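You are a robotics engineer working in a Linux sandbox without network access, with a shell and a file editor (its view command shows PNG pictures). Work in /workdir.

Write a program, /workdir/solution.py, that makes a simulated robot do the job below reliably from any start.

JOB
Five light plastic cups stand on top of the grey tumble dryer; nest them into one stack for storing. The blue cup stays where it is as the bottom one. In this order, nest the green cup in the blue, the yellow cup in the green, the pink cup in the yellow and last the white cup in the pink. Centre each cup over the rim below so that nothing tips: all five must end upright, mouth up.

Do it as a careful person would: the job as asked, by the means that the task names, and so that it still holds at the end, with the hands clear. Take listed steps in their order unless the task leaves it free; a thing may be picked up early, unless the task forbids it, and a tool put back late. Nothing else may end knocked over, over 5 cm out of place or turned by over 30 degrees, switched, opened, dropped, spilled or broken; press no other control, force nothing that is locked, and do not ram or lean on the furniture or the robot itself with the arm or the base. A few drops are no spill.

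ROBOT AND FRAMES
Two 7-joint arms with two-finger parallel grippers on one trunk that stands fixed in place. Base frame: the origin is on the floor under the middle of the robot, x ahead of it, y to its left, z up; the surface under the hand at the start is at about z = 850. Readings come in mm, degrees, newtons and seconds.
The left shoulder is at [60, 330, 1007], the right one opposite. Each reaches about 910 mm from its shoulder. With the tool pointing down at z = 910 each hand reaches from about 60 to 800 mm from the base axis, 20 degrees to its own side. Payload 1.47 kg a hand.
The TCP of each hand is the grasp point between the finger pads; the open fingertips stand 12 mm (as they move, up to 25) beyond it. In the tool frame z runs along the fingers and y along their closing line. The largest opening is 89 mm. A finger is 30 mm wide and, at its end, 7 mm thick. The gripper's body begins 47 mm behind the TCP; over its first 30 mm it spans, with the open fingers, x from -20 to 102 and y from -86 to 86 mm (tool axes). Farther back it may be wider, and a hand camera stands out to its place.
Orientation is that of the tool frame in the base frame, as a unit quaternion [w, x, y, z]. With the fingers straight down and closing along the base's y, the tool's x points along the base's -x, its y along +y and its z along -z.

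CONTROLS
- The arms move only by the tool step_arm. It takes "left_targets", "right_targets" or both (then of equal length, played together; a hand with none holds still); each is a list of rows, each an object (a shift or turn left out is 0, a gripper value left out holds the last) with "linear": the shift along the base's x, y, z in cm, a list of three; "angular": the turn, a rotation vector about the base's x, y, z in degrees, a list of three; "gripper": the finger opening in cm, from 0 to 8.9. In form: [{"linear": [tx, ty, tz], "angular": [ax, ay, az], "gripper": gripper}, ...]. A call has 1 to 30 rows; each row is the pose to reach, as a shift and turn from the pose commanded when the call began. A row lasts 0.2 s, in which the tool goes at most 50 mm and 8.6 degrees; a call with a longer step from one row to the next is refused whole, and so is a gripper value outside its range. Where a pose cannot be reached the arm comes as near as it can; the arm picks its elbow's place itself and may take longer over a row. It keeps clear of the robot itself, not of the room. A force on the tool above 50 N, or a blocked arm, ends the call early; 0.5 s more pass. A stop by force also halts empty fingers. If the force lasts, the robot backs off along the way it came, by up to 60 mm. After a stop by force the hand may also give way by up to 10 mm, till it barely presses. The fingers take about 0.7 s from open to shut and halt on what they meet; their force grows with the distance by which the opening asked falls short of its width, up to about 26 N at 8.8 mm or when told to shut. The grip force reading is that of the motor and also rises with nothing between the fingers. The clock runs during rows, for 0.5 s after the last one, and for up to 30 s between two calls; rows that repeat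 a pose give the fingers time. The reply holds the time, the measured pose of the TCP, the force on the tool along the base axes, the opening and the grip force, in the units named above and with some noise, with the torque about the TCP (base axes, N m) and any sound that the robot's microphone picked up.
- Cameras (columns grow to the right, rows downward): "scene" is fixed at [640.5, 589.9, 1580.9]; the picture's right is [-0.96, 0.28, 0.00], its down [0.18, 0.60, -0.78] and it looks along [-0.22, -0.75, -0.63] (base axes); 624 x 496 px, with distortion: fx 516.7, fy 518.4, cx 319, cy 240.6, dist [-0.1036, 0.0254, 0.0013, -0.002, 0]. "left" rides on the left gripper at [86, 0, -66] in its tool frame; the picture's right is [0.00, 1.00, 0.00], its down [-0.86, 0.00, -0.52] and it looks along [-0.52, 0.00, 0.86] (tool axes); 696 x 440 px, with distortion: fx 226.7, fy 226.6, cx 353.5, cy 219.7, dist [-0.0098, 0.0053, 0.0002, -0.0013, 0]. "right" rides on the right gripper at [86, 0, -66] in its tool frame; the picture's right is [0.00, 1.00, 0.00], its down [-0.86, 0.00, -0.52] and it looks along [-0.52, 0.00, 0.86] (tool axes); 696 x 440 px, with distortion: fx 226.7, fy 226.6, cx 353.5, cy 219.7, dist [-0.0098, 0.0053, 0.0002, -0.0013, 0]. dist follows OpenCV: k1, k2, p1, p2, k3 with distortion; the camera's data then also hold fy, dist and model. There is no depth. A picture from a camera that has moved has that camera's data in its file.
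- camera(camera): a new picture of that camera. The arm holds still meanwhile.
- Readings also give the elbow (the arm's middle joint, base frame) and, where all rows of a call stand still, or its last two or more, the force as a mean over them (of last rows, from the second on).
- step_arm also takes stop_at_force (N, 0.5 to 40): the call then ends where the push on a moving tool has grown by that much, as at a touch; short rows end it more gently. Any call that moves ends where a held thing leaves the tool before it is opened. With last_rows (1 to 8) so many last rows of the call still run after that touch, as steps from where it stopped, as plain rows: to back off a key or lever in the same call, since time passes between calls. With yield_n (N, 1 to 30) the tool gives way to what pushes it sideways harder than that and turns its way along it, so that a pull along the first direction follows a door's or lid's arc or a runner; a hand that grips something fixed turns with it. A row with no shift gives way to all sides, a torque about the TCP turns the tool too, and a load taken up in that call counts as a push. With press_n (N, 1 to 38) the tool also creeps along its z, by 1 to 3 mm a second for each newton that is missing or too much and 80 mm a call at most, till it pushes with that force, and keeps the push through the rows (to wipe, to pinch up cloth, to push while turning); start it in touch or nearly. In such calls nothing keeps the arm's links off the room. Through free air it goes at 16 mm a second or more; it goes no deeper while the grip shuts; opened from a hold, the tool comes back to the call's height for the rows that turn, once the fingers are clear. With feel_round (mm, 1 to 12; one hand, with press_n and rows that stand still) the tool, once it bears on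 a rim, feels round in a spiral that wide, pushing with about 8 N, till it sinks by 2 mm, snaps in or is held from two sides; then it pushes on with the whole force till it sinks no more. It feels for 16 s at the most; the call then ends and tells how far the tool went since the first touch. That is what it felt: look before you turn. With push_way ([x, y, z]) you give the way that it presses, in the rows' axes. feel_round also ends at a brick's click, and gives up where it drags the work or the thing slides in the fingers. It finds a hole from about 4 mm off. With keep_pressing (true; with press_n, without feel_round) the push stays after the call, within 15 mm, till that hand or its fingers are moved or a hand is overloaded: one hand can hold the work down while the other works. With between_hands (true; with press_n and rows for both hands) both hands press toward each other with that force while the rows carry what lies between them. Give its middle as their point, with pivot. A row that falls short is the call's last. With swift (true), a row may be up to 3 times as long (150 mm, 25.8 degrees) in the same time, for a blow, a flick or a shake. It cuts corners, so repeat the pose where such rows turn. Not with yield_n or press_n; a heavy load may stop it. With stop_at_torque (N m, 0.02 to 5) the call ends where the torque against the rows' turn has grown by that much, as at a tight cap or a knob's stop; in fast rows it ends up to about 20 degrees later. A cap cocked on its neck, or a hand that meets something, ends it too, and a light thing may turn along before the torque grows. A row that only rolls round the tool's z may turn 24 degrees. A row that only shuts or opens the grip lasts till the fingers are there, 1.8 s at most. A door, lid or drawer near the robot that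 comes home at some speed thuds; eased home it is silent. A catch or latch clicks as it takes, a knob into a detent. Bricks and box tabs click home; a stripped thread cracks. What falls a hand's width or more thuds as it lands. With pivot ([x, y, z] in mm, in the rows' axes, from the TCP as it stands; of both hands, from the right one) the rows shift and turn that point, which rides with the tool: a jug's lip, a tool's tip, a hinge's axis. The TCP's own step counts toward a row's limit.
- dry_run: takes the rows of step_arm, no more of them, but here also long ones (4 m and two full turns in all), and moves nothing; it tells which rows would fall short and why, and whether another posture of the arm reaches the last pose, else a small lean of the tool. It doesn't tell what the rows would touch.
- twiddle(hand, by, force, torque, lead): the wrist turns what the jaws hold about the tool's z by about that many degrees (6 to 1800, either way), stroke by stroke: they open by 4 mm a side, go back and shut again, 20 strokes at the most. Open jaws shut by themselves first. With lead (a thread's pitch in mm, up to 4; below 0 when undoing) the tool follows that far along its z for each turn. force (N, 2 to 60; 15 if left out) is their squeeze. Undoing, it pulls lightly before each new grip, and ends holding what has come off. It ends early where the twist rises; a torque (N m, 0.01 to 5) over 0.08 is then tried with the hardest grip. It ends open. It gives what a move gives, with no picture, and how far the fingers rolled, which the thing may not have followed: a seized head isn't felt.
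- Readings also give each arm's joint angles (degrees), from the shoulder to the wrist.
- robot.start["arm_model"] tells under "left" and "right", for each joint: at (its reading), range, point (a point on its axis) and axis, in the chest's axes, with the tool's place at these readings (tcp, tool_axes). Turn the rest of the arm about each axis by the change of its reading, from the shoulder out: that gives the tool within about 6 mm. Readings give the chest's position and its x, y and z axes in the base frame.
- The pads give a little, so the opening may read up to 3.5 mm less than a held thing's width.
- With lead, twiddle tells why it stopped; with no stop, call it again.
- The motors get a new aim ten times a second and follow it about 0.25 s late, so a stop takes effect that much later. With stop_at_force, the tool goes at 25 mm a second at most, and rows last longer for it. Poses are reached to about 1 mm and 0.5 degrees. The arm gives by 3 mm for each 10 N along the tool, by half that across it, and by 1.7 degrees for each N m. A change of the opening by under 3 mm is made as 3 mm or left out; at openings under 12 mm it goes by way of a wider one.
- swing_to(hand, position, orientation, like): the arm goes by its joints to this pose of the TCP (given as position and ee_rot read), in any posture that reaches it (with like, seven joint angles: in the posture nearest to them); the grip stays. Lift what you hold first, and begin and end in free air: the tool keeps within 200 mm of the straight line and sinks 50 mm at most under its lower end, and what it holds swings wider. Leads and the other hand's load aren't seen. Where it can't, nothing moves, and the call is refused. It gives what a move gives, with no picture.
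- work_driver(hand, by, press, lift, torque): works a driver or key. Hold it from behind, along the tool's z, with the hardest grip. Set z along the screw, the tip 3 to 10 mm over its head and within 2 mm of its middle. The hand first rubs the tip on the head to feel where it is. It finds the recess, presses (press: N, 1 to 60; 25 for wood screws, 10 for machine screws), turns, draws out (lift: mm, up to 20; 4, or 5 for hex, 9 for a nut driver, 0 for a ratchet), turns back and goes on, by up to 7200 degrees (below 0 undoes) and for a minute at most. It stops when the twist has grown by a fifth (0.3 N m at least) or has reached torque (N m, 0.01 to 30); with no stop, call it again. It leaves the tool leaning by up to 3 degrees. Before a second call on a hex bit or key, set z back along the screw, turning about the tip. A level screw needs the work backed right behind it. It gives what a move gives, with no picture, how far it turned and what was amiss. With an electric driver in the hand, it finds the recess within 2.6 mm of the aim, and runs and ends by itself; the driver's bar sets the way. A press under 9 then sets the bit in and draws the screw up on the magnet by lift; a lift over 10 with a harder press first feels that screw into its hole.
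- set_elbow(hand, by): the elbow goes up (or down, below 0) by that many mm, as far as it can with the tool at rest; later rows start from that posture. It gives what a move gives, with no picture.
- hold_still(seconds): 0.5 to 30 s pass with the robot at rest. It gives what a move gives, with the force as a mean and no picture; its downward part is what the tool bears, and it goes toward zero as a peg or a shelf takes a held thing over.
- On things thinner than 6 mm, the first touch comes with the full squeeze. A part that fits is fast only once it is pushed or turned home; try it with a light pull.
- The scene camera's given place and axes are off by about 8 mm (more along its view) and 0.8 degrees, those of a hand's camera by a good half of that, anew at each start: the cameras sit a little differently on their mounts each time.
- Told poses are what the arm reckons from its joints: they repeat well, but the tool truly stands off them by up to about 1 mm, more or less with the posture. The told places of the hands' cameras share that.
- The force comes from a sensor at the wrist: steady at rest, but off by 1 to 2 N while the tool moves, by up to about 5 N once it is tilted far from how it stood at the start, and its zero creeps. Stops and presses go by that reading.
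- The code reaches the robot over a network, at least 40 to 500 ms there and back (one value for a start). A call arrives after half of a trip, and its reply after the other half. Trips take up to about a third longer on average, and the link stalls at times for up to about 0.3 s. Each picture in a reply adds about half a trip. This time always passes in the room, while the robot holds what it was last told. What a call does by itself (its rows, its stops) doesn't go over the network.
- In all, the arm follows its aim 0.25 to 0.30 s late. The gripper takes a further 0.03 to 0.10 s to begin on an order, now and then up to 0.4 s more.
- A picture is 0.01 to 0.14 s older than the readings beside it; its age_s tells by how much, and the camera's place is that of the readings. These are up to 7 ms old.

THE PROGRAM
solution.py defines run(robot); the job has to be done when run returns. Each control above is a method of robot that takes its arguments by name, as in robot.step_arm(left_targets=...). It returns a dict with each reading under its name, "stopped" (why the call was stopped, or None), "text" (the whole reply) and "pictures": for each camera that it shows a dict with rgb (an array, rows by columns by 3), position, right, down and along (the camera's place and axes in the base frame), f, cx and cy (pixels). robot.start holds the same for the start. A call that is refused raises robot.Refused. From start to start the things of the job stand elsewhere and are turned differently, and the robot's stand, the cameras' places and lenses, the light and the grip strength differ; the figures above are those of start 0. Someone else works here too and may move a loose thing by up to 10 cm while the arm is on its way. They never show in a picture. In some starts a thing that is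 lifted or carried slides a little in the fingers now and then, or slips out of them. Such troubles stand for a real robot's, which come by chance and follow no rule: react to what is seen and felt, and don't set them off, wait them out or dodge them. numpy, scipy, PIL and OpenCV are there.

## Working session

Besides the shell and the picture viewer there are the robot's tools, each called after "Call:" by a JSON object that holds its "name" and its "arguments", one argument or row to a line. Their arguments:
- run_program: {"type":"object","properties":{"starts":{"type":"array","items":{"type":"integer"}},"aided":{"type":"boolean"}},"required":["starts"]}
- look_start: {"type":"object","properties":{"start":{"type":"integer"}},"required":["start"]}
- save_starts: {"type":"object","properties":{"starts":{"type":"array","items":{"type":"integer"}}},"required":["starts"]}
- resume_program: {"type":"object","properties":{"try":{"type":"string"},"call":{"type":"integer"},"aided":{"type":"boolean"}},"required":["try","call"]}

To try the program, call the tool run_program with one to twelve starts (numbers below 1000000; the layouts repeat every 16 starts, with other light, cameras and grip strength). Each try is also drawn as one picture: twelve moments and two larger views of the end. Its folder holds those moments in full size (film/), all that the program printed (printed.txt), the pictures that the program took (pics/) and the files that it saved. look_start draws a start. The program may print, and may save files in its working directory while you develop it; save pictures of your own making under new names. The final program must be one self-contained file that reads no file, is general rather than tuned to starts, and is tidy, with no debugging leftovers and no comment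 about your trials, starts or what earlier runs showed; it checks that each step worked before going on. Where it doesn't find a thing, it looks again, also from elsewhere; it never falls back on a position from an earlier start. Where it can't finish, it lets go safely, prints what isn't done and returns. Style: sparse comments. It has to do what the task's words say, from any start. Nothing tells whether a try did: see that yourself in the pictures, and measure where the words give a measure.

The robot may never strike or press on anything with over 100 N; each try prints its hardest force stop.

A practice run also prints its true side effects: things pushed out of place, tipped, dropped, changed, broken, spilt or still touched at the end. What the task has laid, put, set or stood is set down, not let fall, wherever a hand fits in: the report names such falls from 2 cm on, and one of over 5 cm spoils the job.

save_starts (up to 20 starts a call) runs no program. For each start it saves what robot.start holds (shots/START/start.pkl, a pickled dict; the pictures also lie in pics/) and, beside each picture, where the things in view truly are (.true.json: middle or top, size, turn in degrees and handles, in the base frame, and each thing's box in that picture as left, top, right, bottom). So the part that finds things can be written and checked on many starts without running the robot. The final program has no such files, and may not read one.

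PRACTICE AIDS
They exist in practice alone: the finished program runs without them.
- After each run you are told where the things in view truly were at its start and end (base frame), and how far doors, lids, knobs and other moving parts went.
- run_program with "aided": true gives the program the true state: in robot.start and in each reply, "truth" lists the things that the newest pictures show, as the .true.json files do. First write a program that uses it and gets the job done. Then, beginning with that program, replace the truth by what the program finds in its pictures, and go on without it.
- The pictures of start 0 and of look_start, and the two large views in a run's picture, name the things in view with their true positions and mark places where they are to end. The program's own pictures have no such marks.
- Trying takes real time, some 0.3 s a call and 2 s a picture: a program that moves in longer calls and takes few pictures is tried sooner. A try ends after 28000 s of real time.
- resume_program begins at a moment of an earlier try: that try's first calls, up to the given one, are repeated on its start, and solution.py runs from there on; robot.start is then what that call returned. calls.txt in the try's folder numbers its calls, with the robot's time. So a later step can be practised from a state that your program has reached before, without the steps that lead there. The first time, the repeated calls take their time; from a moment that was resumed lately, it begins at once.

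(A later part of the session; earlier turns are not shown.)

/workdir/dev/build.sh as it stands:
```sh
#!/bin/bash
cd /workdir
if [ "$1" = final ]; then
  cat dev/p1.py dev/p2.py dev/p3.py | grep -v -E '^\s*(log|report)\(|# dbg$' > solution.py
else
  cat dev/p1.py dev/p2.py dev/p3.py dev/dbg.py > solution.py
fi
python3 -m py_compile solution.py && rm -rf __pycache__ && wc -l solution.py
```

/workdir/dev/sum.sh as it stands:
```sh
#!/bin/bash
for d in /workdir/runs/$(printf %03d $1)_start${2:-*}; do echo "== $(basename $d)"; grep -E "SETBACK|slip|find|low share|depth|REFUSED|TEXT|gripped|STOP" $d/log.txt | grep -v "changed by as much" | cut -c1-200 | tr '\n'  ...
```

View /workdir/runs/008_start5/film.png

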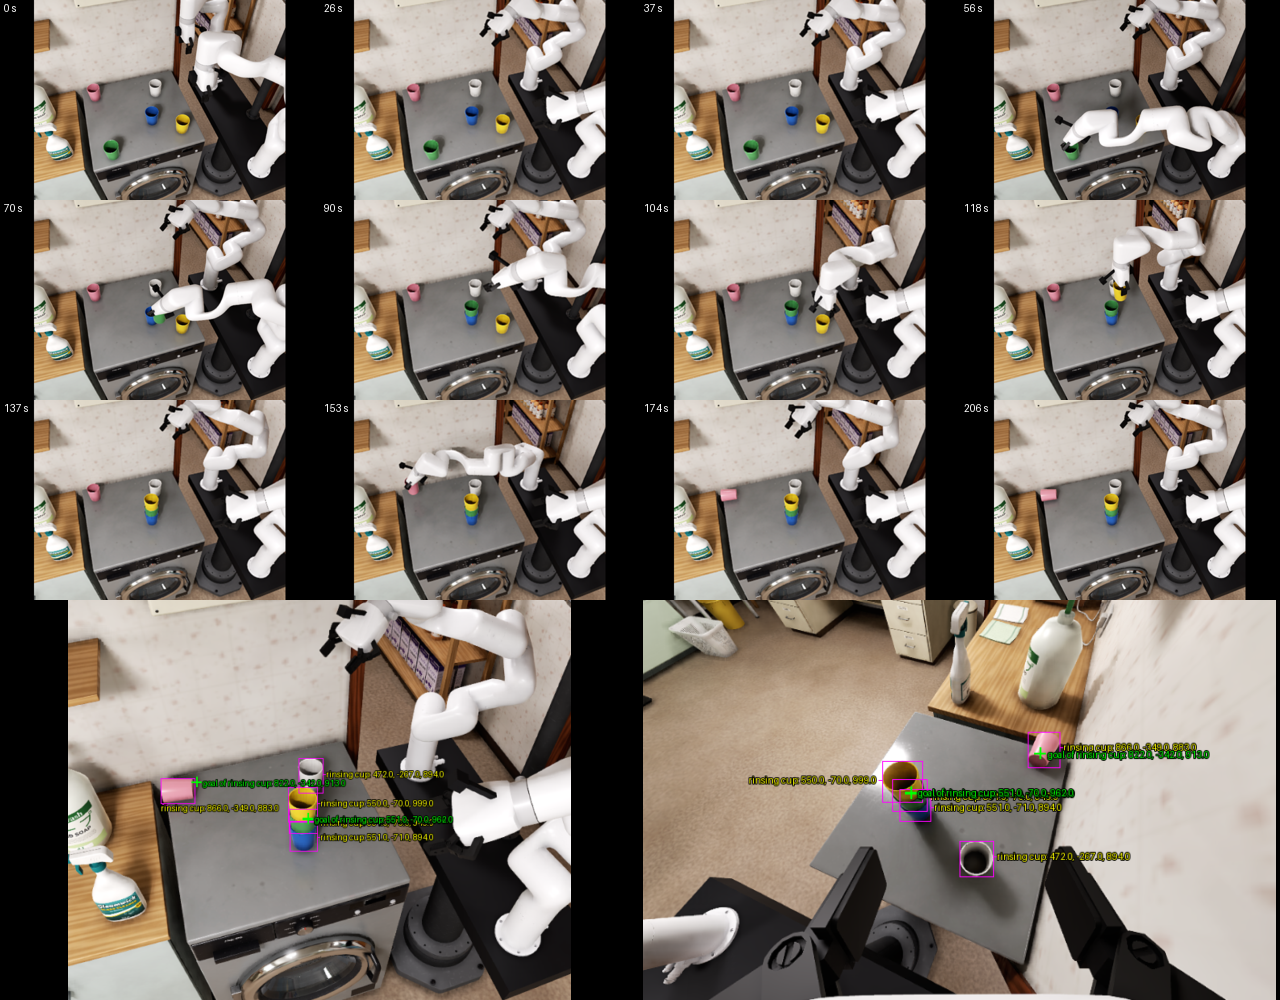

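```bash
cd /workdir && grep -n -A30 "plan pink" runs/008_start5/log.txt | cut -c1-330 | head -50; sed -n 95,116p runs/008_start5/calls.txt | cut -c1-200; dev/build.sh
```

```text
62:[94 137s] plan pink right [ -0.1 -26.6 8.4 -37.2 34.8 -39.4 -6.9 -49.8 4.5 4.7] [6.6] [ 33. 55. 22. 201. 301. 24. 31. 39.] [7.5]
63-[98 144s] obs 18 rs b:0.74(0.4,-0.9,-0.0) g:0.6(0.6,-1.1,-0.5)L1.3/1 y:1.0(0.9,1.2,-0.5)L0.8/1 p:1.0(0.7,-0.0,-0.0) w:1.0(0.0,0.6,0.1)
64-[100 146s] obs 19 r b:-(0.4,-0.9,-0.0) g:-(0.6,-1.1,-0.5)L1.3/1 y:-(0.9,1.2,-0.5)L0.8/1 p:1.0(0.7,0.0,-0.0) w:-(0.0,0.6,0.1) ['white', 'yellow']
65-[102 151s] gripped 71.6
66-[104 153s] obs 20 r b:-(0.4,-0.9,-0.0) g:-(0.6,-1.1,-0.5)L1.3/1 y:-(0.9,1.2,-0.5)L0.8/1 p:0.86(1.2,-0.3,0.6)L0.1/0 w:-(0.0,0.6,0.1) ['white', 'yellow']
67-[104 153s] carry [ -6.9 -49.8 4.5 4.7] [2.7] [ 33. 75. 22. 200. 343. 42. 40. 39.]
68-[105 156s] STOP stopped in row 12 (right hand): the held thing left the tool; the commanded pose is now the measured one
69-[105 156s] TEXT 1, 1198.9] right joints allow a turn about the tool's z of: [170.0, -220.0] chest position: [-0.1, -0.0, 1007.2] chest axes: [[1.0, 0.0, 0.0], [0.0, 1.0, 0.0001], [0.0, -0.0001, 1.0]] heard: thud stopped in row 12 (right hand): the held thing left the tool; the commanded pose is now the measured one
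70-[105 156s] resync [ 21.6 -13.8 -25.1 -1.4 0.2 0.4]
71-[105 156s] SETBACK the right hand was stopped: stopped in row 12 (right hand): the held thing left the tool; the commanded pose is now the measured one
72-[108 160s] travel right [ -0.1 1.2 6.8 -0.9 -3.3 -1.1 0. 11.7 7.4 -24.6 1.4 -1.2] [0.5] [ 40. 185. 215. 285. 309. 62. 51. 39.] [2.6]
73-[110 165s] q err [-3.9 -0.8 1. -0.4 2.6 2.6 -1.8]
74-[113 165s] low share pink 0.0
75-[113 165s] find pink 0.37 [ 853.4 -345.7 850. ]
76-[113 165s] obs 21 lrs b:0.73(0.9,-0.2,-0.0) g:0.64(0.8,-1.5,-0.5)L1.3/1 y:1.0(0.9,0.8,-0.6)L0.8/1 w:0.99(-0.0,1.0,0.1) ['pink']
77-[113 165s] travel right [0. 0. 0. 0. 0. 0. 0. 0. 0. 0. 0. 0.] [0.] [ 53. 183. 158. 334. 309. 210. 52. 40.] [0.7]
78-[115 169s] q err [-0.4 0. 0.1 -0.4 0. 0.4 0.3]
79-[116 169s] travel right [ -0.1 -7.1 -1.8 3.6 -3.1 -2. 0. -17.6 12.4 -5.6 -4.4 0.7] [0.1] [ 44. 185. 159. 326. 309. 196. 53. 40.] [0.9]
80-[118 172s] q err [-0.6 0. 0.2 -0.3 0.3 0.4 -0. ]
81-[118 172s] low share pink 0.0
82-[118 172s] find pink 0.35 [ 854.3 -344.6 850. ]
83-[118 172s] obs 22 lrsr b:0.72(1.0,-0.5,-0.0) g:0.72(0.4,-0.9,-0.5)L1.3/1 y:1.0(0.8,0.8,-0.5)L0.8/1 w:0.98(0.1,1.0,0.1) ['pink']
84-[118 172s] travel right [0. 0. 0. 0. 0. 0. 0. 0. 0. 0. 0. 0.] [0.] [ 45. 185. 201. 343. 310. 160. 53. 39.] [1.3]
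85-[120 177s] q err [ 0.4 0.4 0. -0.4 -0.9 0.1 0.8]
86-[121 177s] travel right [ 0.2 -2.3 10.7 4.2 -3.8 -0.9 0. 7. 12.3 -9.9 -10.7 2. ] [0.1] [ 47. 182. 200. 321. 311. 156. 52. 39.] [1.7]
87-[122 178s] swing [ 4.6 2.8 -2.2 0.6 -4.1 -2.1 2.4] [-0. 0. 0.1]
88-[124 182s] q err [ 2.9 0.4 -0.8 0.5 -1.7 -1.9 1.1]
89-[124 182s] low share pink 0.0
90-[124 182s] find pink 0.38 [ 857.3 -345.9 850. ]
91-[124 182s] obs 23 lrsr b:0.74(1.1,0.1,0.0) g:0.68(1.0,-1.0,-0.5)L1.3/1 y:0.98(1.2,0.9,-0.5)L0.8/1 w:0.99(0.5,1.1,0.1) ['pink']
92-[124 182s] travel right [0. 0. 0. 0. 0. 0. 0. 0. 0. 0. 0. 0.] [0.] [ 57. 183. 136. 282. 310. 156. 51. 39.] [1.2]
95 141.1 s step_arm
96 144.3 s step_arm
97 144.3 s camera
98 144.4 s camera
99 146.1 s step_arm
100 146.2 s camera
101 148.9 s step_arm
102 150.9 s step_arm
103 152.7 s step_arm
104 152.8 s camera
105 155.7 s step_arm
106 157.3 s step_arm
107 158.7 s step_arm
108 160.2 s step_arm
109 162.3 s step_arm
110 164.8 s step_arm
111 164.8 s camera
112 164.9 s camera
113 165.0 s camera
114 166.9 s step_arm
115 168.7 s step_arm
116 168.8 s camera
1309 solution.py
```

Call:
{"name": "run_program", "arguments": {
  "starts": [5,4,6,7],
  "aided": true
}}

```text
start 5: the program ran to its end; ended at 254 s after 174 calls; force stops 0; side effects: none; picture: runs/009_start5/film.png
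truly, at the start (base frame, mm): rinsing cup middle [798.0, 74.0, 894.0], turned -133.0 degrees; rinsing cup middle [550.0, -71.0, 894.0], turned -12.0 degrees; rinsing cup middle [410.0, 31.0, 894.0], turned -82.0 degrees; rinsing cup middle [832.0, -342.0, 894.0], turned 37.0 degrees; rinsing cup middle [472.0, -267.0, 894.0], turned -153.0 degrees
truly, at the end (base frame, mm): rinsing cup middle [550.0, -70.0, 946.0], turned -159.0 degrees; rinsing cup middle [550.0, -70.0, 894.0], turned -11.0 degrees; rinsing cup middle [550.0, -69.0, 997.0], turned -82.0 degrees; rinsing cup middle [550.0, -69.0, 1049.0], turned 76.0 degrees; rinsing cup middle [550.0, -68.0, 1101.0], turned -135.0 degrees
truly, parts that move: tumble dryer program dial turns from 0 (shut) to 315 (open) degrees: -0 at the start, -0 to -0 on the way, -0 at the end; tumble dryer power button slides from 0 (shut) to 2 (open) mm: -0 at the start, -0 to -0 on the way, -0 at the end; tumble dryer start button slides from 0 (shut) to 2 (open) mm: -0 at the start, -0 to -0 on the way, -0 at the end; tumble dryer water tank slides from 0 (shut) to 200 (open) mm: 0 at the start, 0 to 0 on the way, 0 at the end; spray bottle trigger turns from 0 (shut) to 20 (open) degrees: -0 at the start, -0 to -0 on the way, -0 at the end; refill pump slides from 0 (shut) to 30 (open) mm: -0 at the start, -0 to -0 on the way, -0 at the end
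Trying again: the right hand was stopped: stopped in row 6 (right hand): the held thing left the tool; the commanded pose is now the measured one.
The five cups are nested.

start 4: the program ran to its end; ended at 299 s after 160 calls; force stops 0; side effects: none; picture: runs/009_start4/film.png
truly, at the start (base frame, mm): rinsing cup middle [642.0, 111.0, 894.0], turned 71.0 degrees; rinsing cup middle [556.0, -12.0, 894.0], turned 171.0 degrees; rinsing cup middle [496.0, 121.0, 894.0], turned 164.0 degrees; rinsing cup middle [804.0, -180.0, 894.0], turned -57.0 degrees; rinsing cup middle [506.0, -160.0, 894.0], turned 47.0 degrees
truly, at the end (base frame, mm): rinsing cup middle [556.0, -12.0, 947.0], turned 54.0 degrees; rinsing cup middle [556.0, -12.0, 894.0], turned 171.0 degrees; rinsing cup middle [556.0, -12.0, 998.0], turned 155.0 degrees; rinsing cup middle [556.0, -12.0, 1050.0], turned 20.0 degrees; rinsing cup middle [556.0, -13.0, 1104.0], turned 60.0 degrees
truly, parts that move: tumble dryer power button slides from 0 (shut) to 2 (open) mm: -0 at the start, -0 to -0 on the way, -0 at the end; tumble dryer start button slides from 0 (shut) to 2 (open) mm: -0 at the start, -0 to -0 on the way, -0 at the end; tumble dryer program dial turns from 0 (shut) to 315 (open) degrees: -0 at the start, -0 to -0 on the way, -0 at the end; tumble dryer water tank slides from 0 (shut) to 200 (open) mm: 0 at the start, 0 to 0 on the way, 0 at the end; spray bottle trigger turns from 0 (shut) to 20 (open) degrees: -0 at the start, -0 to -0 on the way, -0 at the end; refill pump slides from 0 (shut) to 30 (open) mm: -0 at the start, -0 to -0 on the way, -0 at the end
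The five cups are nested.

start 6: the program ran to its end; ended at 441 s after 289 calls; force stops 0; side effects: soap cup tipped; picture: runs/009_start6/film.png
truly, at the start (base frame, mm): rinsing cup middle [556.0, 144.0, 894.0], turned 45.0 degrees; rinsing cup middle [736.0, 100.0, 894.0], turned 85.0 degrees; rinsing cup middle [576.0, -226.0, 894.0], turned 172.0 degrees; rinsing cup middle [843.0, 210.0, 894.0], turned -124.0 degrees; rinsing cup middle [834.0, -118.0, 894.0], turned 14.0 degrees; spray bottle trigger middle [650.0, 436.0, 1075.0], turned to -0.0 degrees (shut 0.0, open 20.0)
truly, at the end (base frame, mm): rinsing cup middle [736.0, 98.0, 946.0], turned 56.0 degrees; rinsing cup middle [736.0, 98.0, 894.0], turned 85.0 degrees; rinsing cup middle [736.0, 98.0, 997.0], turned -158.0 degrees; rinsing cup middle [735.0, 98.0, 1049.0], turned -131.0 degrees; rinsing cup middle [941.0, 38.0, 884.0], turned -41.0 degrees; spray bottle trigger middle [650.0, 436.0, 1075.0], turned to -0.0 degrees (shut 0.0, open 20.0); spray bottle middle [650.0, 400.0, 985.0], turned -90.0 degrees
truly, parts that move: spray bottle trigger turns from 0 (shut) to 20 (open) degrees: -0 at the start, -0 to -0 on the way, -0 at the end; tumble dryer water tank slides from 0 (shut) to 200 (open) mm: 0 at the start, 0 to 0 on the way, 0 at the end; tumble dryer program dial turns from 0 (shut) to 315 (open) degrees: -0 at the start, -0 to -0 on the way, -0 at the end; tumble dryer power button slides from 0 (shut) to 2 (open) mm: -0 at the start, -0 to -0 on the way, -0 at the end; tumble dryer start button slides from 0 (shut) to 2 (open) mm: -0 at the start, -0 to -0 on the way, -0 at the end; refill pump slides from 0 (shut) to 30 (open) mm: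 -0 at the start, -0 to -0 on the way, -0 at the end
Trying again: the left hand was stopped: stopped in row 4 (left hand): the held thing left the tool; the commanded pose is now the measured one.
Trying again: the right hand was stopped: stopped in row 14 (right hand): the held thing left the tool; the commanded pose is now the measured one.
Trying again: neither hand has a free way with the white cup.
Trying again: neither hand has a free way with the white cup.
Trying again: neither hand has a free way with the white cup.
Trying again: neither hand has a free way with the white cup.
Trying again: neither hand has a free way with the white cup.
Trying again: neither hand has a free way with the white cup.
Trying again: neither hand has a free way with the white cup.
Trying again: neither hand has a free way with the white cup.
Trying again: neither hand has a free way with the white cup.
Trying again: neither hand has a free way with the white cup.
Trying again: neither hand has a free way with the white cup.
Trying again: neither hand has a free way with the white cup.
Trying again: neither hand has a free way with the white cup.
Trying again: neither hand has a free way with the white cup.
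Trying again: neither hand has a free way with the white cup.
Trying again: neither hand has a free way with the white cup.
Trying again: neither hand has a free way with the white cup.
Not done, too many attempts failed. Not nested: white.

start 7: the program ran to its end; ended at 249 s after 148 calls; force stops 0; side effects: none; picture: runs/009_start7/film.png
truly, at the start (base frame, mm): rinsing cup middle [530.0, 168.0, 894.0], turned -104.0 degrees; rinsing cup middle [596.0, 33.0, 894.0], turned 58.0 degrees; rinsing cup middle [443.0, 66.0, 894.0], turned 85.0 degrees; rinsing cup middle [785.0, 192.0, 894.0], turned -74.0 degrees; rinsing cup middle [651.0, -292.0, 894.0], turned 123.0 degrees; tumble dryer start button middle [296.0, -6.0, 760.0], slid to -0.0 (shut 0.0, open 2.0); tumble dryer power button middle [370.0, 68.0, 760.0], slid to -0.0 (shut 0.0, open 2.0)
truly, at the end (base frame, mm): rinsing cup middle [596.0, 33.0, 947.0], turned -109.0 degrees; rinsing cup middle [596.0, 33.0, 894.0], turned 58.0 degrees; rinsing cup middle [596.0, 33.0, 999.0], turned 91.0 degrees; rinsing cup middle [597.0, 33.0, 1051.0], turned -99.0 degrees; rinsing cup middle [596.0, 33.0, 1103.0], turned 154.0 degrees
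truly, parts that move: tumble dryer start button slides from 0 (shut) to 2 (open) mm: -0 at the start, -0 to -0 on the way, -0 at the end; tumble dryer power button slides from 0 (shut) to 2 (open) mm: -0 at the start, -0 to -0 on the way, -0 at the end; tumble dryer program dial turns from 0 (shut) to 315 (open) degrees: -0 at the start, -0 to -0 on the way, -0 at the end; tumble dryer water tank slides from 0 (shut) to 200 (open) mm: 0 at the start, 0 to 0 on the way, 0 at the end; spray bottle trigger turns from 0 (shut) to 20 (open) degrees: -0 at the start, -0 to -0 on the way, -0 at the end; refill pump slides from 0 (shut) to 30 (open) mm: -0 at the start, -0 to -0 on the way, -0 at the end
The five cups are nested.
```

```bash
cd /workdir && dev/sum.sh 9; echo; grep -v -E "q err|swing|travel" runs/009_start6/log.txt | cut -c1-260 | head -120
```

```text
== 009_start4
[0 0s] find white 0.89 [ 506.2 -162. 850. ]; [33 75s] gripped 72.3 69.2; [47 98s] depth 34.1 True; [64 132s] gripped 72.8 69.2; [78 154s] depth 36.7 True; [103 199s] gripped 73.3 69.2; [117 224s] depth 36.6 True; [136 260s] gripped 73.3 69.2; [150 283s] depth 35.3 True; 
== 009_start5
[0 0s] find white 0.9 [ 477. -268. 850.]; [34 64s] gripped 73.3 69.2; [48 81s] depth 35.9 True; [65 107s] gripped 71.6 69.2; [79 123s] depth 35.6 True; [100 154s] gripped 72.0 69.2; [114 173s] depth 36.6 True; [133 200s] gripped 72.7 69.2; [134 201s] STOP stopped in row 6 (right hand): the held thing left the tool;  the commanded pose is now the measured one; [134 201s] SETBACK the right hand was stopped: stopped in row 6 (right hand): the held thing left the tool;  the commanded pose is now the measured one; [140 208s] low share white 0.0; [140 208s] find white 0.92 [ 474.3 -265. 850. ]; [152 228s] gripped 72.7 69.2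; [166 245s] depth 37.9 False; 
== 009_start6
[0 0s] find white 0.77 [ 832.6 -114.8 850. ]; [29 62s] gripped 72.8 69.2; [43 79s] depth 37.1 False; [60 111s] gripped 72.8 69.2; [64 117s] STOP stopped in row 4 (left hand): the held thing left the tool;  the commanded pose is now the measured one; [64 117s] TEXT 77.0, 1212.0] left joints allow a turn about the tool's z of: [190.0, -180.0] chest position: [-0.0, -0.1, 1007.0] chest axes: [[1.0, -0.0001, 0.0], [0.0001, 1.0, 0.0], [0.0, 0.0, 1.0]]; [64 117s] SETBACK the left hand was stopped: stopped in row 4 (left hand): the held thing left the tool;  the commanded pose is now the measured one; [70 125s] low share yellow 0.0; [70 125s] find yellow 0.95 [ 721.8 -173.2 880.1]; [81 160s] gripped 66.7 63.0; [111 213s] gripped 71.9 69.2; [138 261s] gripped 73.2 69.2; [152 279s] depth 35.2 True; [173 315s] gripped 73.2 69.2; [187 333s] depth 7.9 True; [200 348s] depth 8.5 True; [206 353s] slip? [ 0.6 -0.3 0.7] [ 2.9 -0.7 -0.1] True; [213 365s] depth 37.4 False; [232 400s] gripped 72.8 69.2; [234 402s] slip? [ 1.5 0.4 -2.9] [ 0.7 -0.4 -0. ] False; [235 406s] STOP stopped in row 14 (right hand): the held thing left the tool;  the commanded pose is now the measured one; [235 406s] TEXT 0, 1137.0] right joints allow a turn about the tool's z of: [160.0, -210.0] chest position: [-0.0, -0.1, 1007.0] chest axes: [[1.0, 0.0, 0.0001], [0.0, 1.0, 0.0], [-0.0001, 0.0, 1.0]] ; [235 406s] SETBACK the right hand was stopped: stopped in row 14 (right hand): the held thing left the tool;  the commanded pose is now the measured one; [241 414s] low share white 0.0; [241 414s] find white 0.75 [970.5 64.9 880. ]; [241 414s] SETBACK neither hand has a free way with the white cup; [244 414s] SETBACK neither hand has a free way with the white cup; [247 414s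] SETBACK neither hand has a free way with the white cup; [250 414s] SETBACK neither hand has a free way with the white cup; [253 414s] SETBACK neither hand has a free way with the white cup; [256 414s] SETBACK neither hand has a free way with the white cup; [259 414s] SETBACK neither hand has a free way with the white cup; [262 414s] SETBACK neither hand has a free way with the white cup; [265 414s] SETBACK neither hand has a free way with the white cup; [268 414s] SETBACK neither hand has a free way with the white cup; [271 414s] SETBACK neither hand has a free way with the white cup; [274 414s] SETBACK neither hand has a free way with the white cup; [277 414s] SETBACK neither hand has a free way with the white cup; [280 414s] SETBACK neither hand has a free way with the white cup; [283 414s] SETBACK neither hand has a free way with the white cup; [286 414s] SETBACK neither hand has a free way with the white cup; [289 414s] SETBACK neither hand has a free way with the white cup; 
== 009_start7
[0 0s] find white 0.79 [ 649. -292.4 850. ]; [29 62s] gripped 73.2 69.2; [43 82s] depth 34.3 True; [60 112s] gripped 72.0 69.2; [62 114s] slip? [ 0.2 -0.4 3.3] [ 0.8 0.6 -0. ] True; [72 124s] slip? [-1.2 0.2 3.8] [-0.7 1. -0. ] True; [74 132s] depth 37.0 True; [91 162s] gripped 71.6 69.2; [109 186s] depth 35.4 True; [126 215s] gripped 72.8 69.2; [140 237s] depth 38.0 True; 

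[0 0s] find white 0.77 [ 832.6 -114.8 850. ]
[17 43s] obs 1 srllrslr b:0.95(-1.7,-2.3,-0.0) g:0.97(-1.0,-2.1,0.0) y:0.98(-2.3,-1.1,0.0) p:0.97(-2.1,-3.4,-0.0) w:0.91(-3.0,-2.1,0.0)
[20 43s] obs 2 lrs b:0.96(-1.5,-1.7,-0.0) g:0.99(-1.2,-1.3,0.0) y:0.98(-2.6,-0.9,0.0) p:0.99(-2.0,-2.7,-0.0) w:0.9(-3.1,-1.6,0.0)
[20 43s] plan green left nest [ -0.1 -8.8 -1. -15.1 -25.4 17.9 0. -14.8 -10.3 1.1 -5.7 734.5 98.3] [0.4] [ 52. 76. 34. 330. 308. 31. 47. 39.] [4.2]
[20 43s] plan green right nest [ -0.1 -7.9 -7.5 -10.1 53.6 35.6 0. 35.7 -8.5 6.8 -27.1 734.5 98.3] [0.7] [132. 65. 44. 162. 309. 24. 47. 39.] [4.1]
[24 53s] obs 3 ls b:0.89(-2.6,-2.2,-0.0) g:0.99(-1.2,-2.2,0.0) y:0.93(-3.3,-0.9,0.0) p:0.99(-3.6,-3.5,-0.0) w:0.93(-4.5,-2.1,0.0)
[26 55s] obs 4 l b:-(-3.3,-1.7,-0.0) g:1.0(-1.1,-2.0,0.0) y:-(-3.3,-0.9,0.0) p:-(-3.6,-3.5,-0.0) w:-(-4.5,-2.1,0.0) ['blue', 'pink', 'yellow', 'white']
[29 62s] gripped 72.8 69.2
[31 63s] obs 5 l b:-(-3.4,-2.0,-0.0) g:0.92(-0.8,-1.6,-0.8)L0.2/0 y:-(-3.3,-0.9,0.0) p:-(-3.6,-3.5,-0.0) w:-(-4.5,-2.1,0.0) ['blue', 'pink', 'yellow', 'white']
[31 63s] carry nest [-14.8 -10.3 1.1 -5.7 734.5 98.3] [0.] [ 51. 76. 34. 350. 344. 33. 64. 39.]
[36 68s] obs 6 lrs b:0.95(-2.2,-2.2,-0.0) g:0.78(-0.8,-1.7,-1.3)L0.1/0 y:0.94(-3.1,-1.0,0.0) p:0.93(-3.2,-4.1,-0.0) w:0.92(-3.9,-2.1,0.0)
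[41 72s] obs 7 lrs b:0.82(-1.4,-2.4,-0.0) g:0.78(-1.5,-2.4,-1.5)L0.1/0 y:0.92(-2.9,-1.1,0.0) p:0.91(-2.4,-4.3,-0.0) w:0.93(-3.4,-2.0,0.0)
[41 72s] off [-1.1 0. 9.5] 0.1
[43 79s] depth 37.1 False
[51 90s] obs 8 lrs b:0.71(-0.4,-0.5,-0.0) g:0.99(-1.1,-2.1,-1.3)L0.7/0 y:0.97(-2.6,-0.9,0.0) p:0.98(-1.8,-3.0,-0.0) w:0.91(-3.2,-1.8,0.0)
[51 90s] count green [-0.4 -2. -1.8] 0.7
[51 90s] obs 9 lrs b:0.71(-0.4,-0.6,-0.0) g:0.99(-1.1,-2.1,-1.3)L0.7/0 y:0.97(-2.6,-0.9,0.0) p:0.98(-1.8,-3.0,-0.0) w:0.91(-3.1,-1.8,0.0)
[51 90s] plan yellow left nest [ -0. -1.2 -1.1 -1.1 -53. 27.5 0. -14.8 -1.9 4. -3.7 735.3 96.5] [0.5] [ 57. 74. 40. 99. 310. 47. 48. 39.] [4.7]
[51 90s] plan yellow right nest [ -0.1 -16. 13. -86.2 11.5 40.2 0. 35.1 1.1 7.3 -33.5 735.3 96.5] [0.8] [168. 73. 43. 245. 308. 23. 35. 38.] [5.2]
[55 102s] obs 10 ls b:0.74(-0.5,-1.8,-0.0) g:1.0(-1.8,-5.1,-1.3)L0.7/0 y:0.98(-2.4,-2.2,0.0) p:0.95(-3.1,-6.5,-0.0) w:0.87(-4.1,-4.1,0.0)
[57 105s] obs 11 l b:-(-3.0,-0.4,-0.0) g:-(-1.8,-5.1,-1.3)L0.7/0 y:1.0(-2.1,-2.6,0.0) p:-(-3.1,-6.5,-0.0) w:0.89(-5.1,-5.0,0.0) ['pink', 'green']
[60 111s] gripped 72.8 69.2
[62 113s] obs 12 l b:-(-1.1,-3.6,-0.0) g:-(-1.8,-5.1,-1.3)L0.7/0 y:0.82(-1.5,-2.2,-0.5)L0.1/0 p:-(-3.1,-6.5,-0.0) w:0.87(-5.0,-5.0,0.0) ['pink', 'green']
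[62 113s] carry nest [-14.8 -1.9 4. -3.7 735.3 96.5] [0.] [ 59. 73. 40. 117. 352. 51. 73. 39.]
[64 117s] STOP stopped in row 4 (left hand): the held thing left the tool; the commanded pose is now the measured one
[64 117s] TEXT 77.0, 1212.0] left joints allow a turn about the tool's z of: [190.0, -180.0] chest position: [-0.0, -0.1, 1007.0] chest axes: [[1.0, -0.0001, 0.0], [0.0001, 1.0, 0.0], [0.0, 0.0, 1.0]] heard: thud stopped in row 4 (left hand): the held thing le
[64 117s] resync [ -48.7 -199.4 -2.3 -22.4 -0.2 -0. ]
[64 117s] SETBACK the left hand was stopped: stopped in row 4 (left hand): the held thing left the tool; the commanded pose is now the measured one
[70 125s] low share yellow 0.0
[70 125s] find yellow 0.95 [ 721.8 -173.2 880.1]
[70 125s] obs 13 lrs b:0.73(0.2,-0.4,-0.0) g:0.99(-0.8,-2.1,-1.3)L0.7/0 p:0.99(-1.3,-2.9,-0.0) w:0.89(-2.6,-1.4,0.0) y:1.0(-3.0,-1.7,-0.8)L85.9/86
[70 125s] plan yellow left stand [ 0.5 -27.4 -18.7 -74.8 -23.4 -14. -0.2 -19. 0. 0. 0. 597. 144.8] [635791.7] [ 102. 134. 139. 150. 253. 6. 7. -2744.] [5.6]
[70 125s] plan yellow left stand [ -1. -57.3 -54.1 -125.5 -203.4 40.2 12.9 -19. 0. 0. 0. 597. 144.8] [1407306.9] [ -21. 100. 116. 195. 187. 5. -32. -4279.] [7.3]
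[70 125s] plan yellow right stand [ -0.3 -23. -36.5 -21.1 -23.4 -14. 16.4 20.9 0. 0. 0. 597. -125.2] [49284.1] [ 224. 44. 62. 420. 255. 0. 14. -697.] [4.4]
[70 125s] plan yellow right stand [ 1.1 -40.5 1.4 -67.9 156.6 38. -18. 20.9 0. 0. 0. 597. -125.2] [251785.2] [ 281. 43. 115. 401. 231. 7. 32. -1757.] [5.7]
[70 125s] plan yellow left lay [ -0.9 27.4 37.9 -22.7 -23.4 50.9 -0.2 -57. -18.3 -105.9 57.9 541.7 172.3] [20.5] [ 39. 25. 29. 165. 259. 15. 38. 33.] [14.8]
[70 125s] plan yellow left lay [ -1. -72.7 -45.8 -105.6 -203.4 6.5 14.8 -19. 0. 0. 0. 597. 144.8] [608638.2] [ 15. 105. 131. 149. 207. 8. -39. -2948.] [8.2]
[70 125s] plan yellow right lay [ -0.4 8.5 -5. -15.3 -23.4 29.5 0.2 -67.6 -51.6 -17.2 -29.7 624. -173.2] [1.4] [275. 26. 29. 317. 306. 48. 47. 39.] [7.6]
[70 125s] plan yellow right lay [ 0. -116.7 28.5 -93.2 156.6 -29.2 -0.1 104.5 -5. -22.2 18.7 630.8 -154.6] [1.3] [281. 26. 29. 288. 257. 47. 40. 40.] [9.3]
[76 151s] obs 14 rs b:0.55(-0.7,-0.1,-0.0) g:-(-0.8,-2.1,-1.3)L0.7/0 p:-(-1.6,-1.9,-0.0) w:0.92(-2.9,-1.3,0.0) y:1.0(-2.7,-0.3,-0.8)L85.9/86 ['pink', 'green']
[78 153s] obs 15 r b:-(-0.9,0.8,-0.0) g:-(-0.8,-2.1,-1.3)L0.7/0 p:-(-1.6,-1.9,-0.0) w:0.92(-3.0,-1.6,0.0) y:0.93(-2.8,0.2,-0.8)L85.9/86 ['pink', 'green']
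[81 160s] gripped 66.7 63.0
[83 162s] obs 16 r b:-(-0.7,0.2,-0.0) g:-(-0.8,-2.1,-1.3)L0.7/0 p:-(-1.6,-1.9,-0.0) w:0.93(-3.1,-1.8,0.0) y:0.71(-2.1,0.5,0.0)L86.0/86 ['pink', 'green']
[83 162s] carry lay [ -72.1 -15.4 -0.8 10. 634.3 -180.8] [0.3] [285. 26. 36. 329. 309. 50. 65. 39.]
[88 167s] obs 17 lrs b:0.78(0.9,-3.3,-0.0) g:1.0(-1.5,-2.1,-1.3)L0.7/0 p:0.99(-1.6,-3.1,-0.0) w:0.89(-3.3,-1.9,0.0) y:0.73(-2.4,0.2,-2.5)L86.0/86
[91 174s] STOP stopped in row 11 (right hand): the force on the tool changed by as much as was asked; the commanded pose now lies on the row's line, as far along as the tool got
[91 174s] resync [ 0.4 0.5 8.4 0.3 -0.1 0. ]
[91 174s] set down [ 0.2 0.4 -1.6]
[102 191s] obs 18 lrs b:0.74(-0.2,-0.8,-0.0) g:0.99(-1.0,-2.4,-1.3)L0.7/0 p:0.96(-1.6,-3.2,-0.0) w:0.93(-2.8,-1.9,0.0) y:1.0(-2.7,-1.5,-0.8)L85.9/86
[102 191s] plan yellow left stand [ -0.2 -10.3 -5.4 -34.7 -70.8 -14. 17.7 -17.6 0. 0. 0. 597. 159.8] [233505.] [ 110. 86. 186. 51. 270. -3. 28. -1622.] [4.]
[102 191s] plan yellow left stand [ -0.3 7.1 40.3 -44.3 109.2 38. -17.7 -17.6 0. 0. 0. 597. 159.8] [719468.8] [ 112. 112. 185. 18. 228. -1. 34. -3040.] [6.9]
[102 191s] plan yellow right stand [ 0.1 -14.5 -1.4 -32.7 -70.8 -14. 0.3 -43.7 8.9 0.1 3.2 612.5 3.4] [1.5] [145. 35. 73. 95. 289. 41. 48. 38.] [6.3]
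[102 191s] plan yellow right stand [ -0.1 -9.7 8.5 -6.5 109.2 38.5 -3. 152.4 6.3 1.1 -22.1 612.6 -123.5] [3.3] [323. 27. 123. 226. 276. 28. 26. 39.] [6.2]
[106 203s] obs 19 rs b:-(-0.6,-0.8,-0.0) g:1.0(1.2,-0.6,-1.3)L0.7/0 p:0.97(0.4,-0.9,-0.0) w:0.74(-2.7,-2.1,0.0) y:1.0(-1.4,0.2,-0.7)L85.9/86
[108 206s] obs 20 r b:-(0.7,-22.1,-0.0) g:-(1.2,-0.6,-1.3)L0.7/0 p:-(-0.6,-4.8,-0.0) w:0.78(-1.9,-1.8,0.0) y:1.0(-0.7,0.5,-0.5)L85.9/86 ['pink', 'green']
[111 213s] gripped 71.9 69.2
[113 214s] obs 21 r b:-(0.7,-22.1,-0.0) g:-(1.2,-0.6,-1.3)L0.7/0 p:-(-0.6,-4.8,-0.0) w:0.79(-1.8,-0.8,0.0) y:1.0(-1.1,2.6,-1.0)L86.0/86 ['pink', 'green']
[113 214s] carry stand [-52.1 5. 2.8 -0.5 612. -20.9] [1.2] [123. 42. 79. 95. 322. 58. 58. 39.]
[118 221s] obs 22 lrs b:0.65(-1.8,-1.7,-0.0) g:0.99(-1.2,-1.4,-1.4)L0.7/0 p:0.99(-1.7,-1.9,-0.0) w:0.93(-2.6,-0.8,0.0) y:0.99(-1.3,-0.9,-1.7)L0.5/1
[121 228s] STOP stopped in row 11 (right hand): the force on the tool changed by as much as was asked; the commanded pose now lies on the row's line, as far along as the tool got
[121 228s] resync [-0.2 -0.3 8.6 -0.4 0. 0. ]
[121 228s] set down [-0.2 -0.3 -1.4]
[129 240s] obs 23 lrs b:0.67(-0.1,-0.4,-0.0) g:0.99(-1.1,-2.1,-1.4)L0.7/0 p:0.97(-1.8,-3.1,-0.0) w:0.93(-3.0,-1.9,0.0) y:0.94(-2.0,-1.2,0.0)
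[129 240s] plan yellow left nest [ -0. 5.6 -4.1 -11. -40.2 22.9 0. -20.4 -17.3 -2.2 -8.9 735.2 96.5] [0.5] [ 45. 82. 37. 238. 307. 32. 46. 39.] [4.1]
[129 240s] plan yellow right nest [ 0. 28.9 25.2 -53.2 32.4 63.3 0. 46.3 -14.8 -24.2 -13.4 735.2 96.5] [8.6] [173. 56. 43. 272. 308. 63. 11. 39.] [5.5]
[133 252s] obs 24 ls b:0.75(-2.1,-3.7,-0.0) g:1.0(-2.2,-3.7,-1.4)L0.7/0 p:0.97(-3.2,-4.6,-0.0) w:0.83(-3.7,-2.6,0.0) y:0.93(-2.3,-2.3,0.0)
[135 254s] obs 25 l b:0.92(-1.7,-3.0,-0.0) g:-(-2.2,-3.7,-1.4)L0.7/0 p:-(-3.2,-4.6,-0.0) w:-(-3.7,-2.6,0.0) y:1.0(-1.7,-2.4,0.0) ['pink', 'green', 'white']
[138 261s] gripped 73.2 69.2
[140 263s] obs 26 l b:0.86(-1.6,-2.9,-0.0) g:-(-2.1,-3.7,-1.4)L0.7/0 p:-(-3.2,-4.6,-0.0) w:-(-4.6,-2.1,0.0) y:0.93(-1.5,-1.5,-0.7)L0.0/0 ['pink', 'green', 'white']
[140 263s] carry nest [-20.4 -17.3 -2.2 -8.9 735.2 96.5] [0.] [ 46. 81. 37. 259. 345. 34. 65. 39.]
[145 268s] obs 27 lrs b:0.73(1.1,2.5,-0.0) g:0.99(-1.7,-2.5,-1.4)L0.7/0 p:0.94(-2.5,-3.9,-0.0) w:0.93(-3.5,-1.8,0.0) y:0.79(-1.4,-2.6,-1.1)L0.3/0
[150 272s] obs 28 lrs b:0.64(1.5,2.1,-0.0) g:0.81(-1.0,-2.6,-1.4)L0.7/0 p:0.88(-2.3,-4.5,-0.0) w:0.94(-3.2,-1.9,0.0) y:0.84(-1.5,-2.1,-1.7)L0.6/0
[150 272s] off [0.3 0.1 9.7] 0.6
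[152 279s] STOP stopped in row 20 (left hand): the force on the tool changed by as much as was asked; the commanded pose now lies on the row's line, as far along as the tool got
[152 279s] resync [ 0.3 -0.1 3.3 0.2 -0. 0.1]
[152 279s] depth 35.2 True
[160 290s] obs 29 lrs b:0.67(-1.1,-0.4,-0.0) g:0.61(-1.8,-1.8,-1.4)L0.7/0 p:0.98(-2.3,-3.0,-0.0) w:0.92(-3.3,-2.3,0.1) y:1.0(-2.4,-1.3,0.1)L0.5/0
[160 290s] count yellow [-0.3 0.8 1. ] 0.5
[160 290s] obs 30 lrs b:0.68(-1.2,-0.4,-0.0) g:0.61(-1.8,-1.8,-1.4)L0.7/0 p:0.98(-2.3,-3.0,-0.0) w:0.92(-3.3,-2.3,0.1) y:1.0(-2.5,-1.3,0.1)L0.5/0
[160 290s] plan pink left nest [ -1. 52.1 -111.4 -25.5 15. 31.5 0. 3.8 -45.3 13.4 27.1 734.8 98. ] [18.] [ 36. 78. 11. 286. 311. 18. 48. 29.] [8.9]
[168 306s] obs 31 ls b:0.75(-0.6,-0.3,-0.0) g:0.64(-0.8,-2.0,-1.4)L0.7/0 p:0.96(-0.6,-2.7,-0.0) w:0.88(-2.7,-2.0,0.1) y:0.82(-0.7,-0.6,0.1)L0.5/0
[170 309s] obs 32 l b:-(-1.0,-0.7,0.0) g:-(-0.8,-2.0,-1.4)L0.7/0 p:0.97(-0.1,-2.4,-0.0) w:-(-4.0,-4.1,0.1) y:-(-0.7,-0.6,0.1)L0.5/0 ['yellow', 'white']
[173 315s] gripped 73.2 69.2
[175 317s] obs 33 l b:-(-1.0,-0.7,0.0) g:-(-0.8,-2.0,-1.4)L0.7/0 p:0.94(-0.4,-1.3,-0.4)L0.0/0 w:-(-3.8,-4.6,0.1) y:-(-0.7,-0.6,0.1)L0.5/0 ['yellow', 'white']
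[175 317s] carry nest [ 3.8 -45.3 13.4 27.1 734.8 98. ] [2.7] [ 31. 78. 31. 286. 343. 25. 60. 38.]
[180 324s] obs 34 lrs b:0.74(-0.4,1.4,0.0) g:0.69(-2.2,-1.2,-1.4)L0.7/0 p:0.82(-0.4,-1.9,-0.9)L0.2/0 w:0.93(-3.1,-2.1,0.1) y:0.99(-2.4,-1.1,0.2)L0.5/0
[185 328s] obs 35 lrs b:0.71(0.3,2.4,0.0) g:0.6(1.7,3.9,-1.4)L0.7/0 p:0.94(-0.8,-2.1,-2.1)L0.4/0 w:0.95(-2.8,-1.8,0.1) y:0.59(-3.7,-1.4,0.2)L0.5/0
[185 328s] off [0.9 0.6 9.7] 0.4
[187 333s] STOP stopped in row 10 (left hand): the force on the tool changed by as much as was asked; the commanded pose now lies on the row's line, as far along as the tool got
[187 333s] resync [-0.1 0.3 30.6 0.1 0.1 -0.2]
[187 333s] depth 7.9 True
[188 335s] carry nest [ 3.8 -45.3 13.4 27.1 734.8 98. ] [0.] [102. 217. 32. 284. 347. 33. 65. 38.]
[193 338s] obs 36 lrs b:0.65(-0.1,2.0,0.0) g:0.61(0.8,2.1,-1.4)L0.7/0 p:0.84(-0.0,-1.0,-1.8)L1.0/2 w:0.92(-2.9,-1.9,0.1) y:0.99(-2.4,-1.6,0.2)L0.5/0
[198 343s] obs 37 lrs b:0.71(0.2,2.6,0.0) g:0.7(1.8,3.4,-1.4)L0.7/0 p:0.93(-1.1,-1.5,-2.1)L0.8/1 w:0.95(-2.9,-1.6,0.1) y:0.62(-4.2,-2.9,0.2)L0.5/0
[198 343s] off [ 0.9 1.1 10.7] 0.8
[200 348s] STOP stopped in row 11 (left hand): the force on the tool changed by as much as was asked; the commanded pose now lies on the row's line, as far along as the tool got
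[200 348s] resync [ 0.4 -0.5 30. -0.1 -0.2 0.3]
[200 348s] depth 8.5 True
[201 350s] carry nest [ 3.8 -45.3 13.4 27.1 734.8 98. ] [0.] [103. 217. 32. 282. 349. 40. 68. 39.]
[206 353s] slip? [ 0.6 -0.3 0.7] [ 2.9 -0.7 -0.1] True
[206 353s] obs 38 lrs b:0.62(-1.1,0.8,0.0) g:0.63(-0.8,1.2,-1.4)L0.7/1 p:0.91(-0.7,-1.3,-1.8)L2.8/3 w:0.93(-3.1,-1.7,0.1) y:0.98(-2.6,-2.2,1.2)L0.5/1
[211 358s] obs 39 lrs b:0.72(0.5,2.4,0.0) g:0.66(1.8,4.0,-1.4)L0.7/1 p:0.92(-1.2,-1.7,-2.2)L0.7/2 w:0.95(-2.6,-1.6,0.1) y:0.63(-3.0,-2.3,1.2)L0.5/1
[211 358s] off [-0.6 -0.6 10.6] 0.7
[213 365s] depth 37.4 False
[221 376s] obs 40 lrs b:0.77(-0.9,-1.3,0.0) g:0.61(-1.5,-2.2,-1.4)L0.7/0 p:1.0(-0.7,-2.7,-1.9)L3.0/1 w:0.93(-3.2,-2.4,0.1) y:0.76(-3.5,-1.1,1.2)L0.5/0
[221 376s] count pink [ 4.2 -2. -3.6] 3.0
[221 376s] obs 41 lrs b:0.75(-0.9,-1.3,0.0) g:0.61(-1.5,-2.2,-1.4)L0.7/0 p:1.0(-0.7,-2.7,-1.9)L3.0/1 w:0.93(-3.2,-2.4,0.1) y:0.76(-3.5,-1.1,1.2)L0.5/0
[221 376s] plan white left nest [ 0. 13.6 -34.2 31.9 -18.8 71.9 0. 31.8 -28.8 6.8 -15.7 736.5 94.8] [15.] [ 87. 41. 30. 72. 308. 7. 39. 36.] [7.6]
[221 376s] plan white right nest [ 0.3 8.7 10.6 -31. 20.5 72. 0. 46.7 -31.1 -4.9 -29.5 736.5 94.8] [9.2] [176. 33. 42. 252. 308. 51. 10. 39.] [6.7]
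[227 392s] obs 42 rs b:0.8(-0.5,-1.4,0.0) g:0.65(-0.2,-0.2,-1.4)L0.7/0 p:1.0(-0.3,-3.5,-1.9)L3.0/1 w:1.0(-2.5,-0.5,0.1) y:0.44(-8.8,-14.9,1.2)L0.5/0
[229 394s] obs 43 r b:0.75(-0.1,-2.0,0.0) g:-(-0.2,-0.2,-1.4)L0.7/0 p:-(-0.3,-3.5,-1.9)L3.0/1 w:0.54(-2.1,-0.7,0.1) y:-(-8.8,-14.9,1.2)L0.5/0 ['pink']
[232 400s] gripped 72.8 69.2
[234 402s] slip? [ 1.5 0.4 -2.9] [ 0.7 -0.4 -0. ] False
[234 402s] obs 44 r b:0.75(-0.4,-1.9,0.0) g:-(-0.2,-0.2,-1.4)L0.7/0 p:-(-0.3,-3.5,-1.9)L3.0/1 w:0.97(-1.4,-0.2,-2.5)L0.2/0 y:-(-8.8,-14.9,1.2)L0.5/0 ['pink']
[234 402s] carry nest [ 45.5 -12.1 -13.3 -10.3 736.5 94.8] [7.6] [176. 78. 44. 248. 351. 52. 10. 40.]
[235 406s] STOP stopped in row 14 (right hand): the held thing left the tool; the commanded pose is now the measured one
[235 406s] TEXT 0, 1137.0] right joints allow a turn about the tool's z of: [160.0, -210.0] chest position: [-0.0, -0.1, 1007.0] chest axes: [[1.0, 0.0, 0.0001], [0.0, 1.0, 0.0], [-0.0001, 0.0, 1.0]] heard: thud stopped in row 14 (right hand): the held thing l
[235 406s] resync [-0.6 0.8 0.2 0. -0. -0.1]
[235 406s] SETBACK the right hand was stopped: stopped in row 14 (right hand): the held thing left the tool; the commanded pose is now the measured one
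[241 414s] low share white 0.0
```

View /workdir/runs/009_start6/film.png

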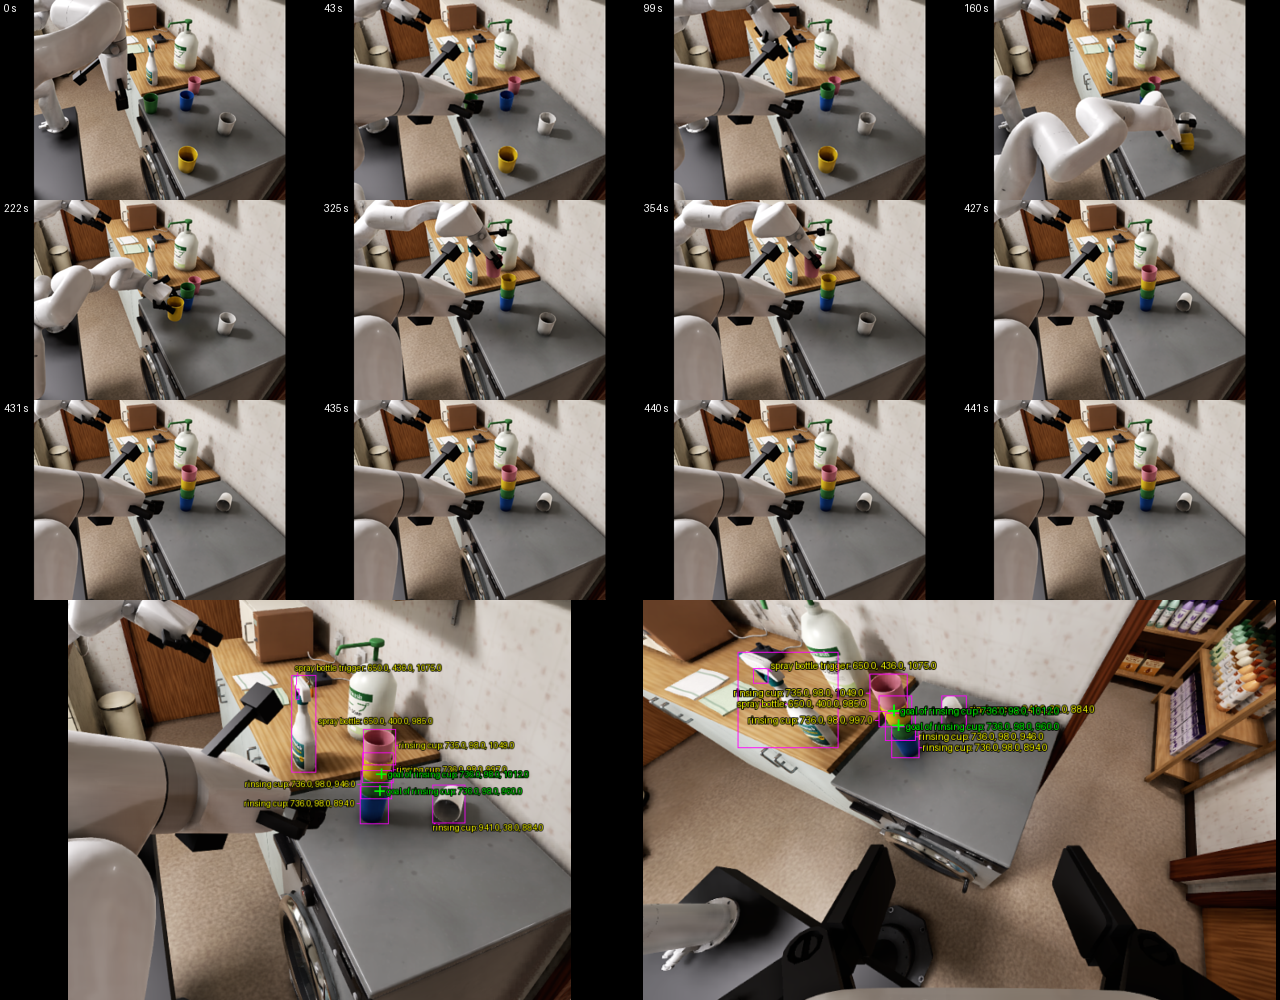

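```bash
cd /workdir && ls runs/009_start6 runs/009_start6/film runs/002_start0 runs/004_start0 | head -120 | tr '\n' ' '; grep -rh -i "grasp_force\|grip force" runs/*/printed.txt runs/*/log.txt | head -20 | cut -c1-300; head -5 runs/009_start6/calls.txt; ls runs/009_start6/pics | head
```

```text
runs/002_start0: calls.txt film film.png pics printed.txt solution.py  runs/004_start0: arm0.pkl arm1.pkl arm2.pkl arm3.pkl arm4.pkl calls.txt film film.png hand0.pkl hand1.pkl hand2.pkl held0.pkl held1.pkl held2.pkl held3.pkl pics pre.pkl printed.txt solution.py  runs/009_start6: calls.txt film film.png log.txt obs01.pkl obs02.pkl obs03.pkl obs04.pkl obs05.pkl obs06.pkl obs07.pkl obs08.pkl obs09.pkl obs10.pkl obs11.pkl obs12.pkl obs13.pkl obs14.pkl obs15.pkl obs16.pkl obs17.pkl obs18.pkl obs19.pkl obs20.pkl obs21.pkl obs22.pkl obs23.pkl obs24.pkl obs25.pkl obs26.pkl obs27.pkl obs28.pkl obs29.pkl obs30.pkl obs31.pkl obs32.pkl obs33.pkl obs34.pkl obs35.pkl obs36.pkl obs37.pkl obs38.pkl obs39.pkl obs40.pkl obs41.pkl obs42.pkl obs43.pkl obs44.pkl obs45.pkl obs46.pkl obs47.pkl obs48.pkl obs49.pkl obs50.pkl obs51.pkl obs52.pkl obs53.pkl obs54.pkl obs55.pkl obs56.pkl obs57.pkl obs58.pkl obs59.pkl obs60.pkl obs61.pkl pics printed.txt solution.py  runs/009_start6/film: 00_0s.png 01_43s.png 02_99s.png 03_160s.png 04_222s.png 05_325s.png 06_354s.png 07_427s.png 08_431s.png 09_435s.png 10_440s.png 11_441s.png left_grasp_force: 0.0
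right_grasp_force: 0.0
dict_keys(['stopped', 'text', 't', 'left_position', 'left_ee_rot', 'left_wrist_force', 'left_moment', 'left_grip_width', 'left_grasp_force', 'left_joint angles', 'left_elbow', 'right_position', 'right_ee_rot', 'right_wrist_force', 'right_moment', 'right_grip_width', 'right_grasp_force', 'right_joint
left_grasp_force: 15.3
right_grasp_force: 0.0
1 7.0 s step_arm
2 11.5 s step_arm
3 15.9 s step_arm
4 21.1 s step_arm
5 21.2 s camera
000_left.json
000_left.png
000_right.json
000_right.png
000_scene.json
000_scene.png
008_left.json
008_left.png
009_right.json
009_right.png
```

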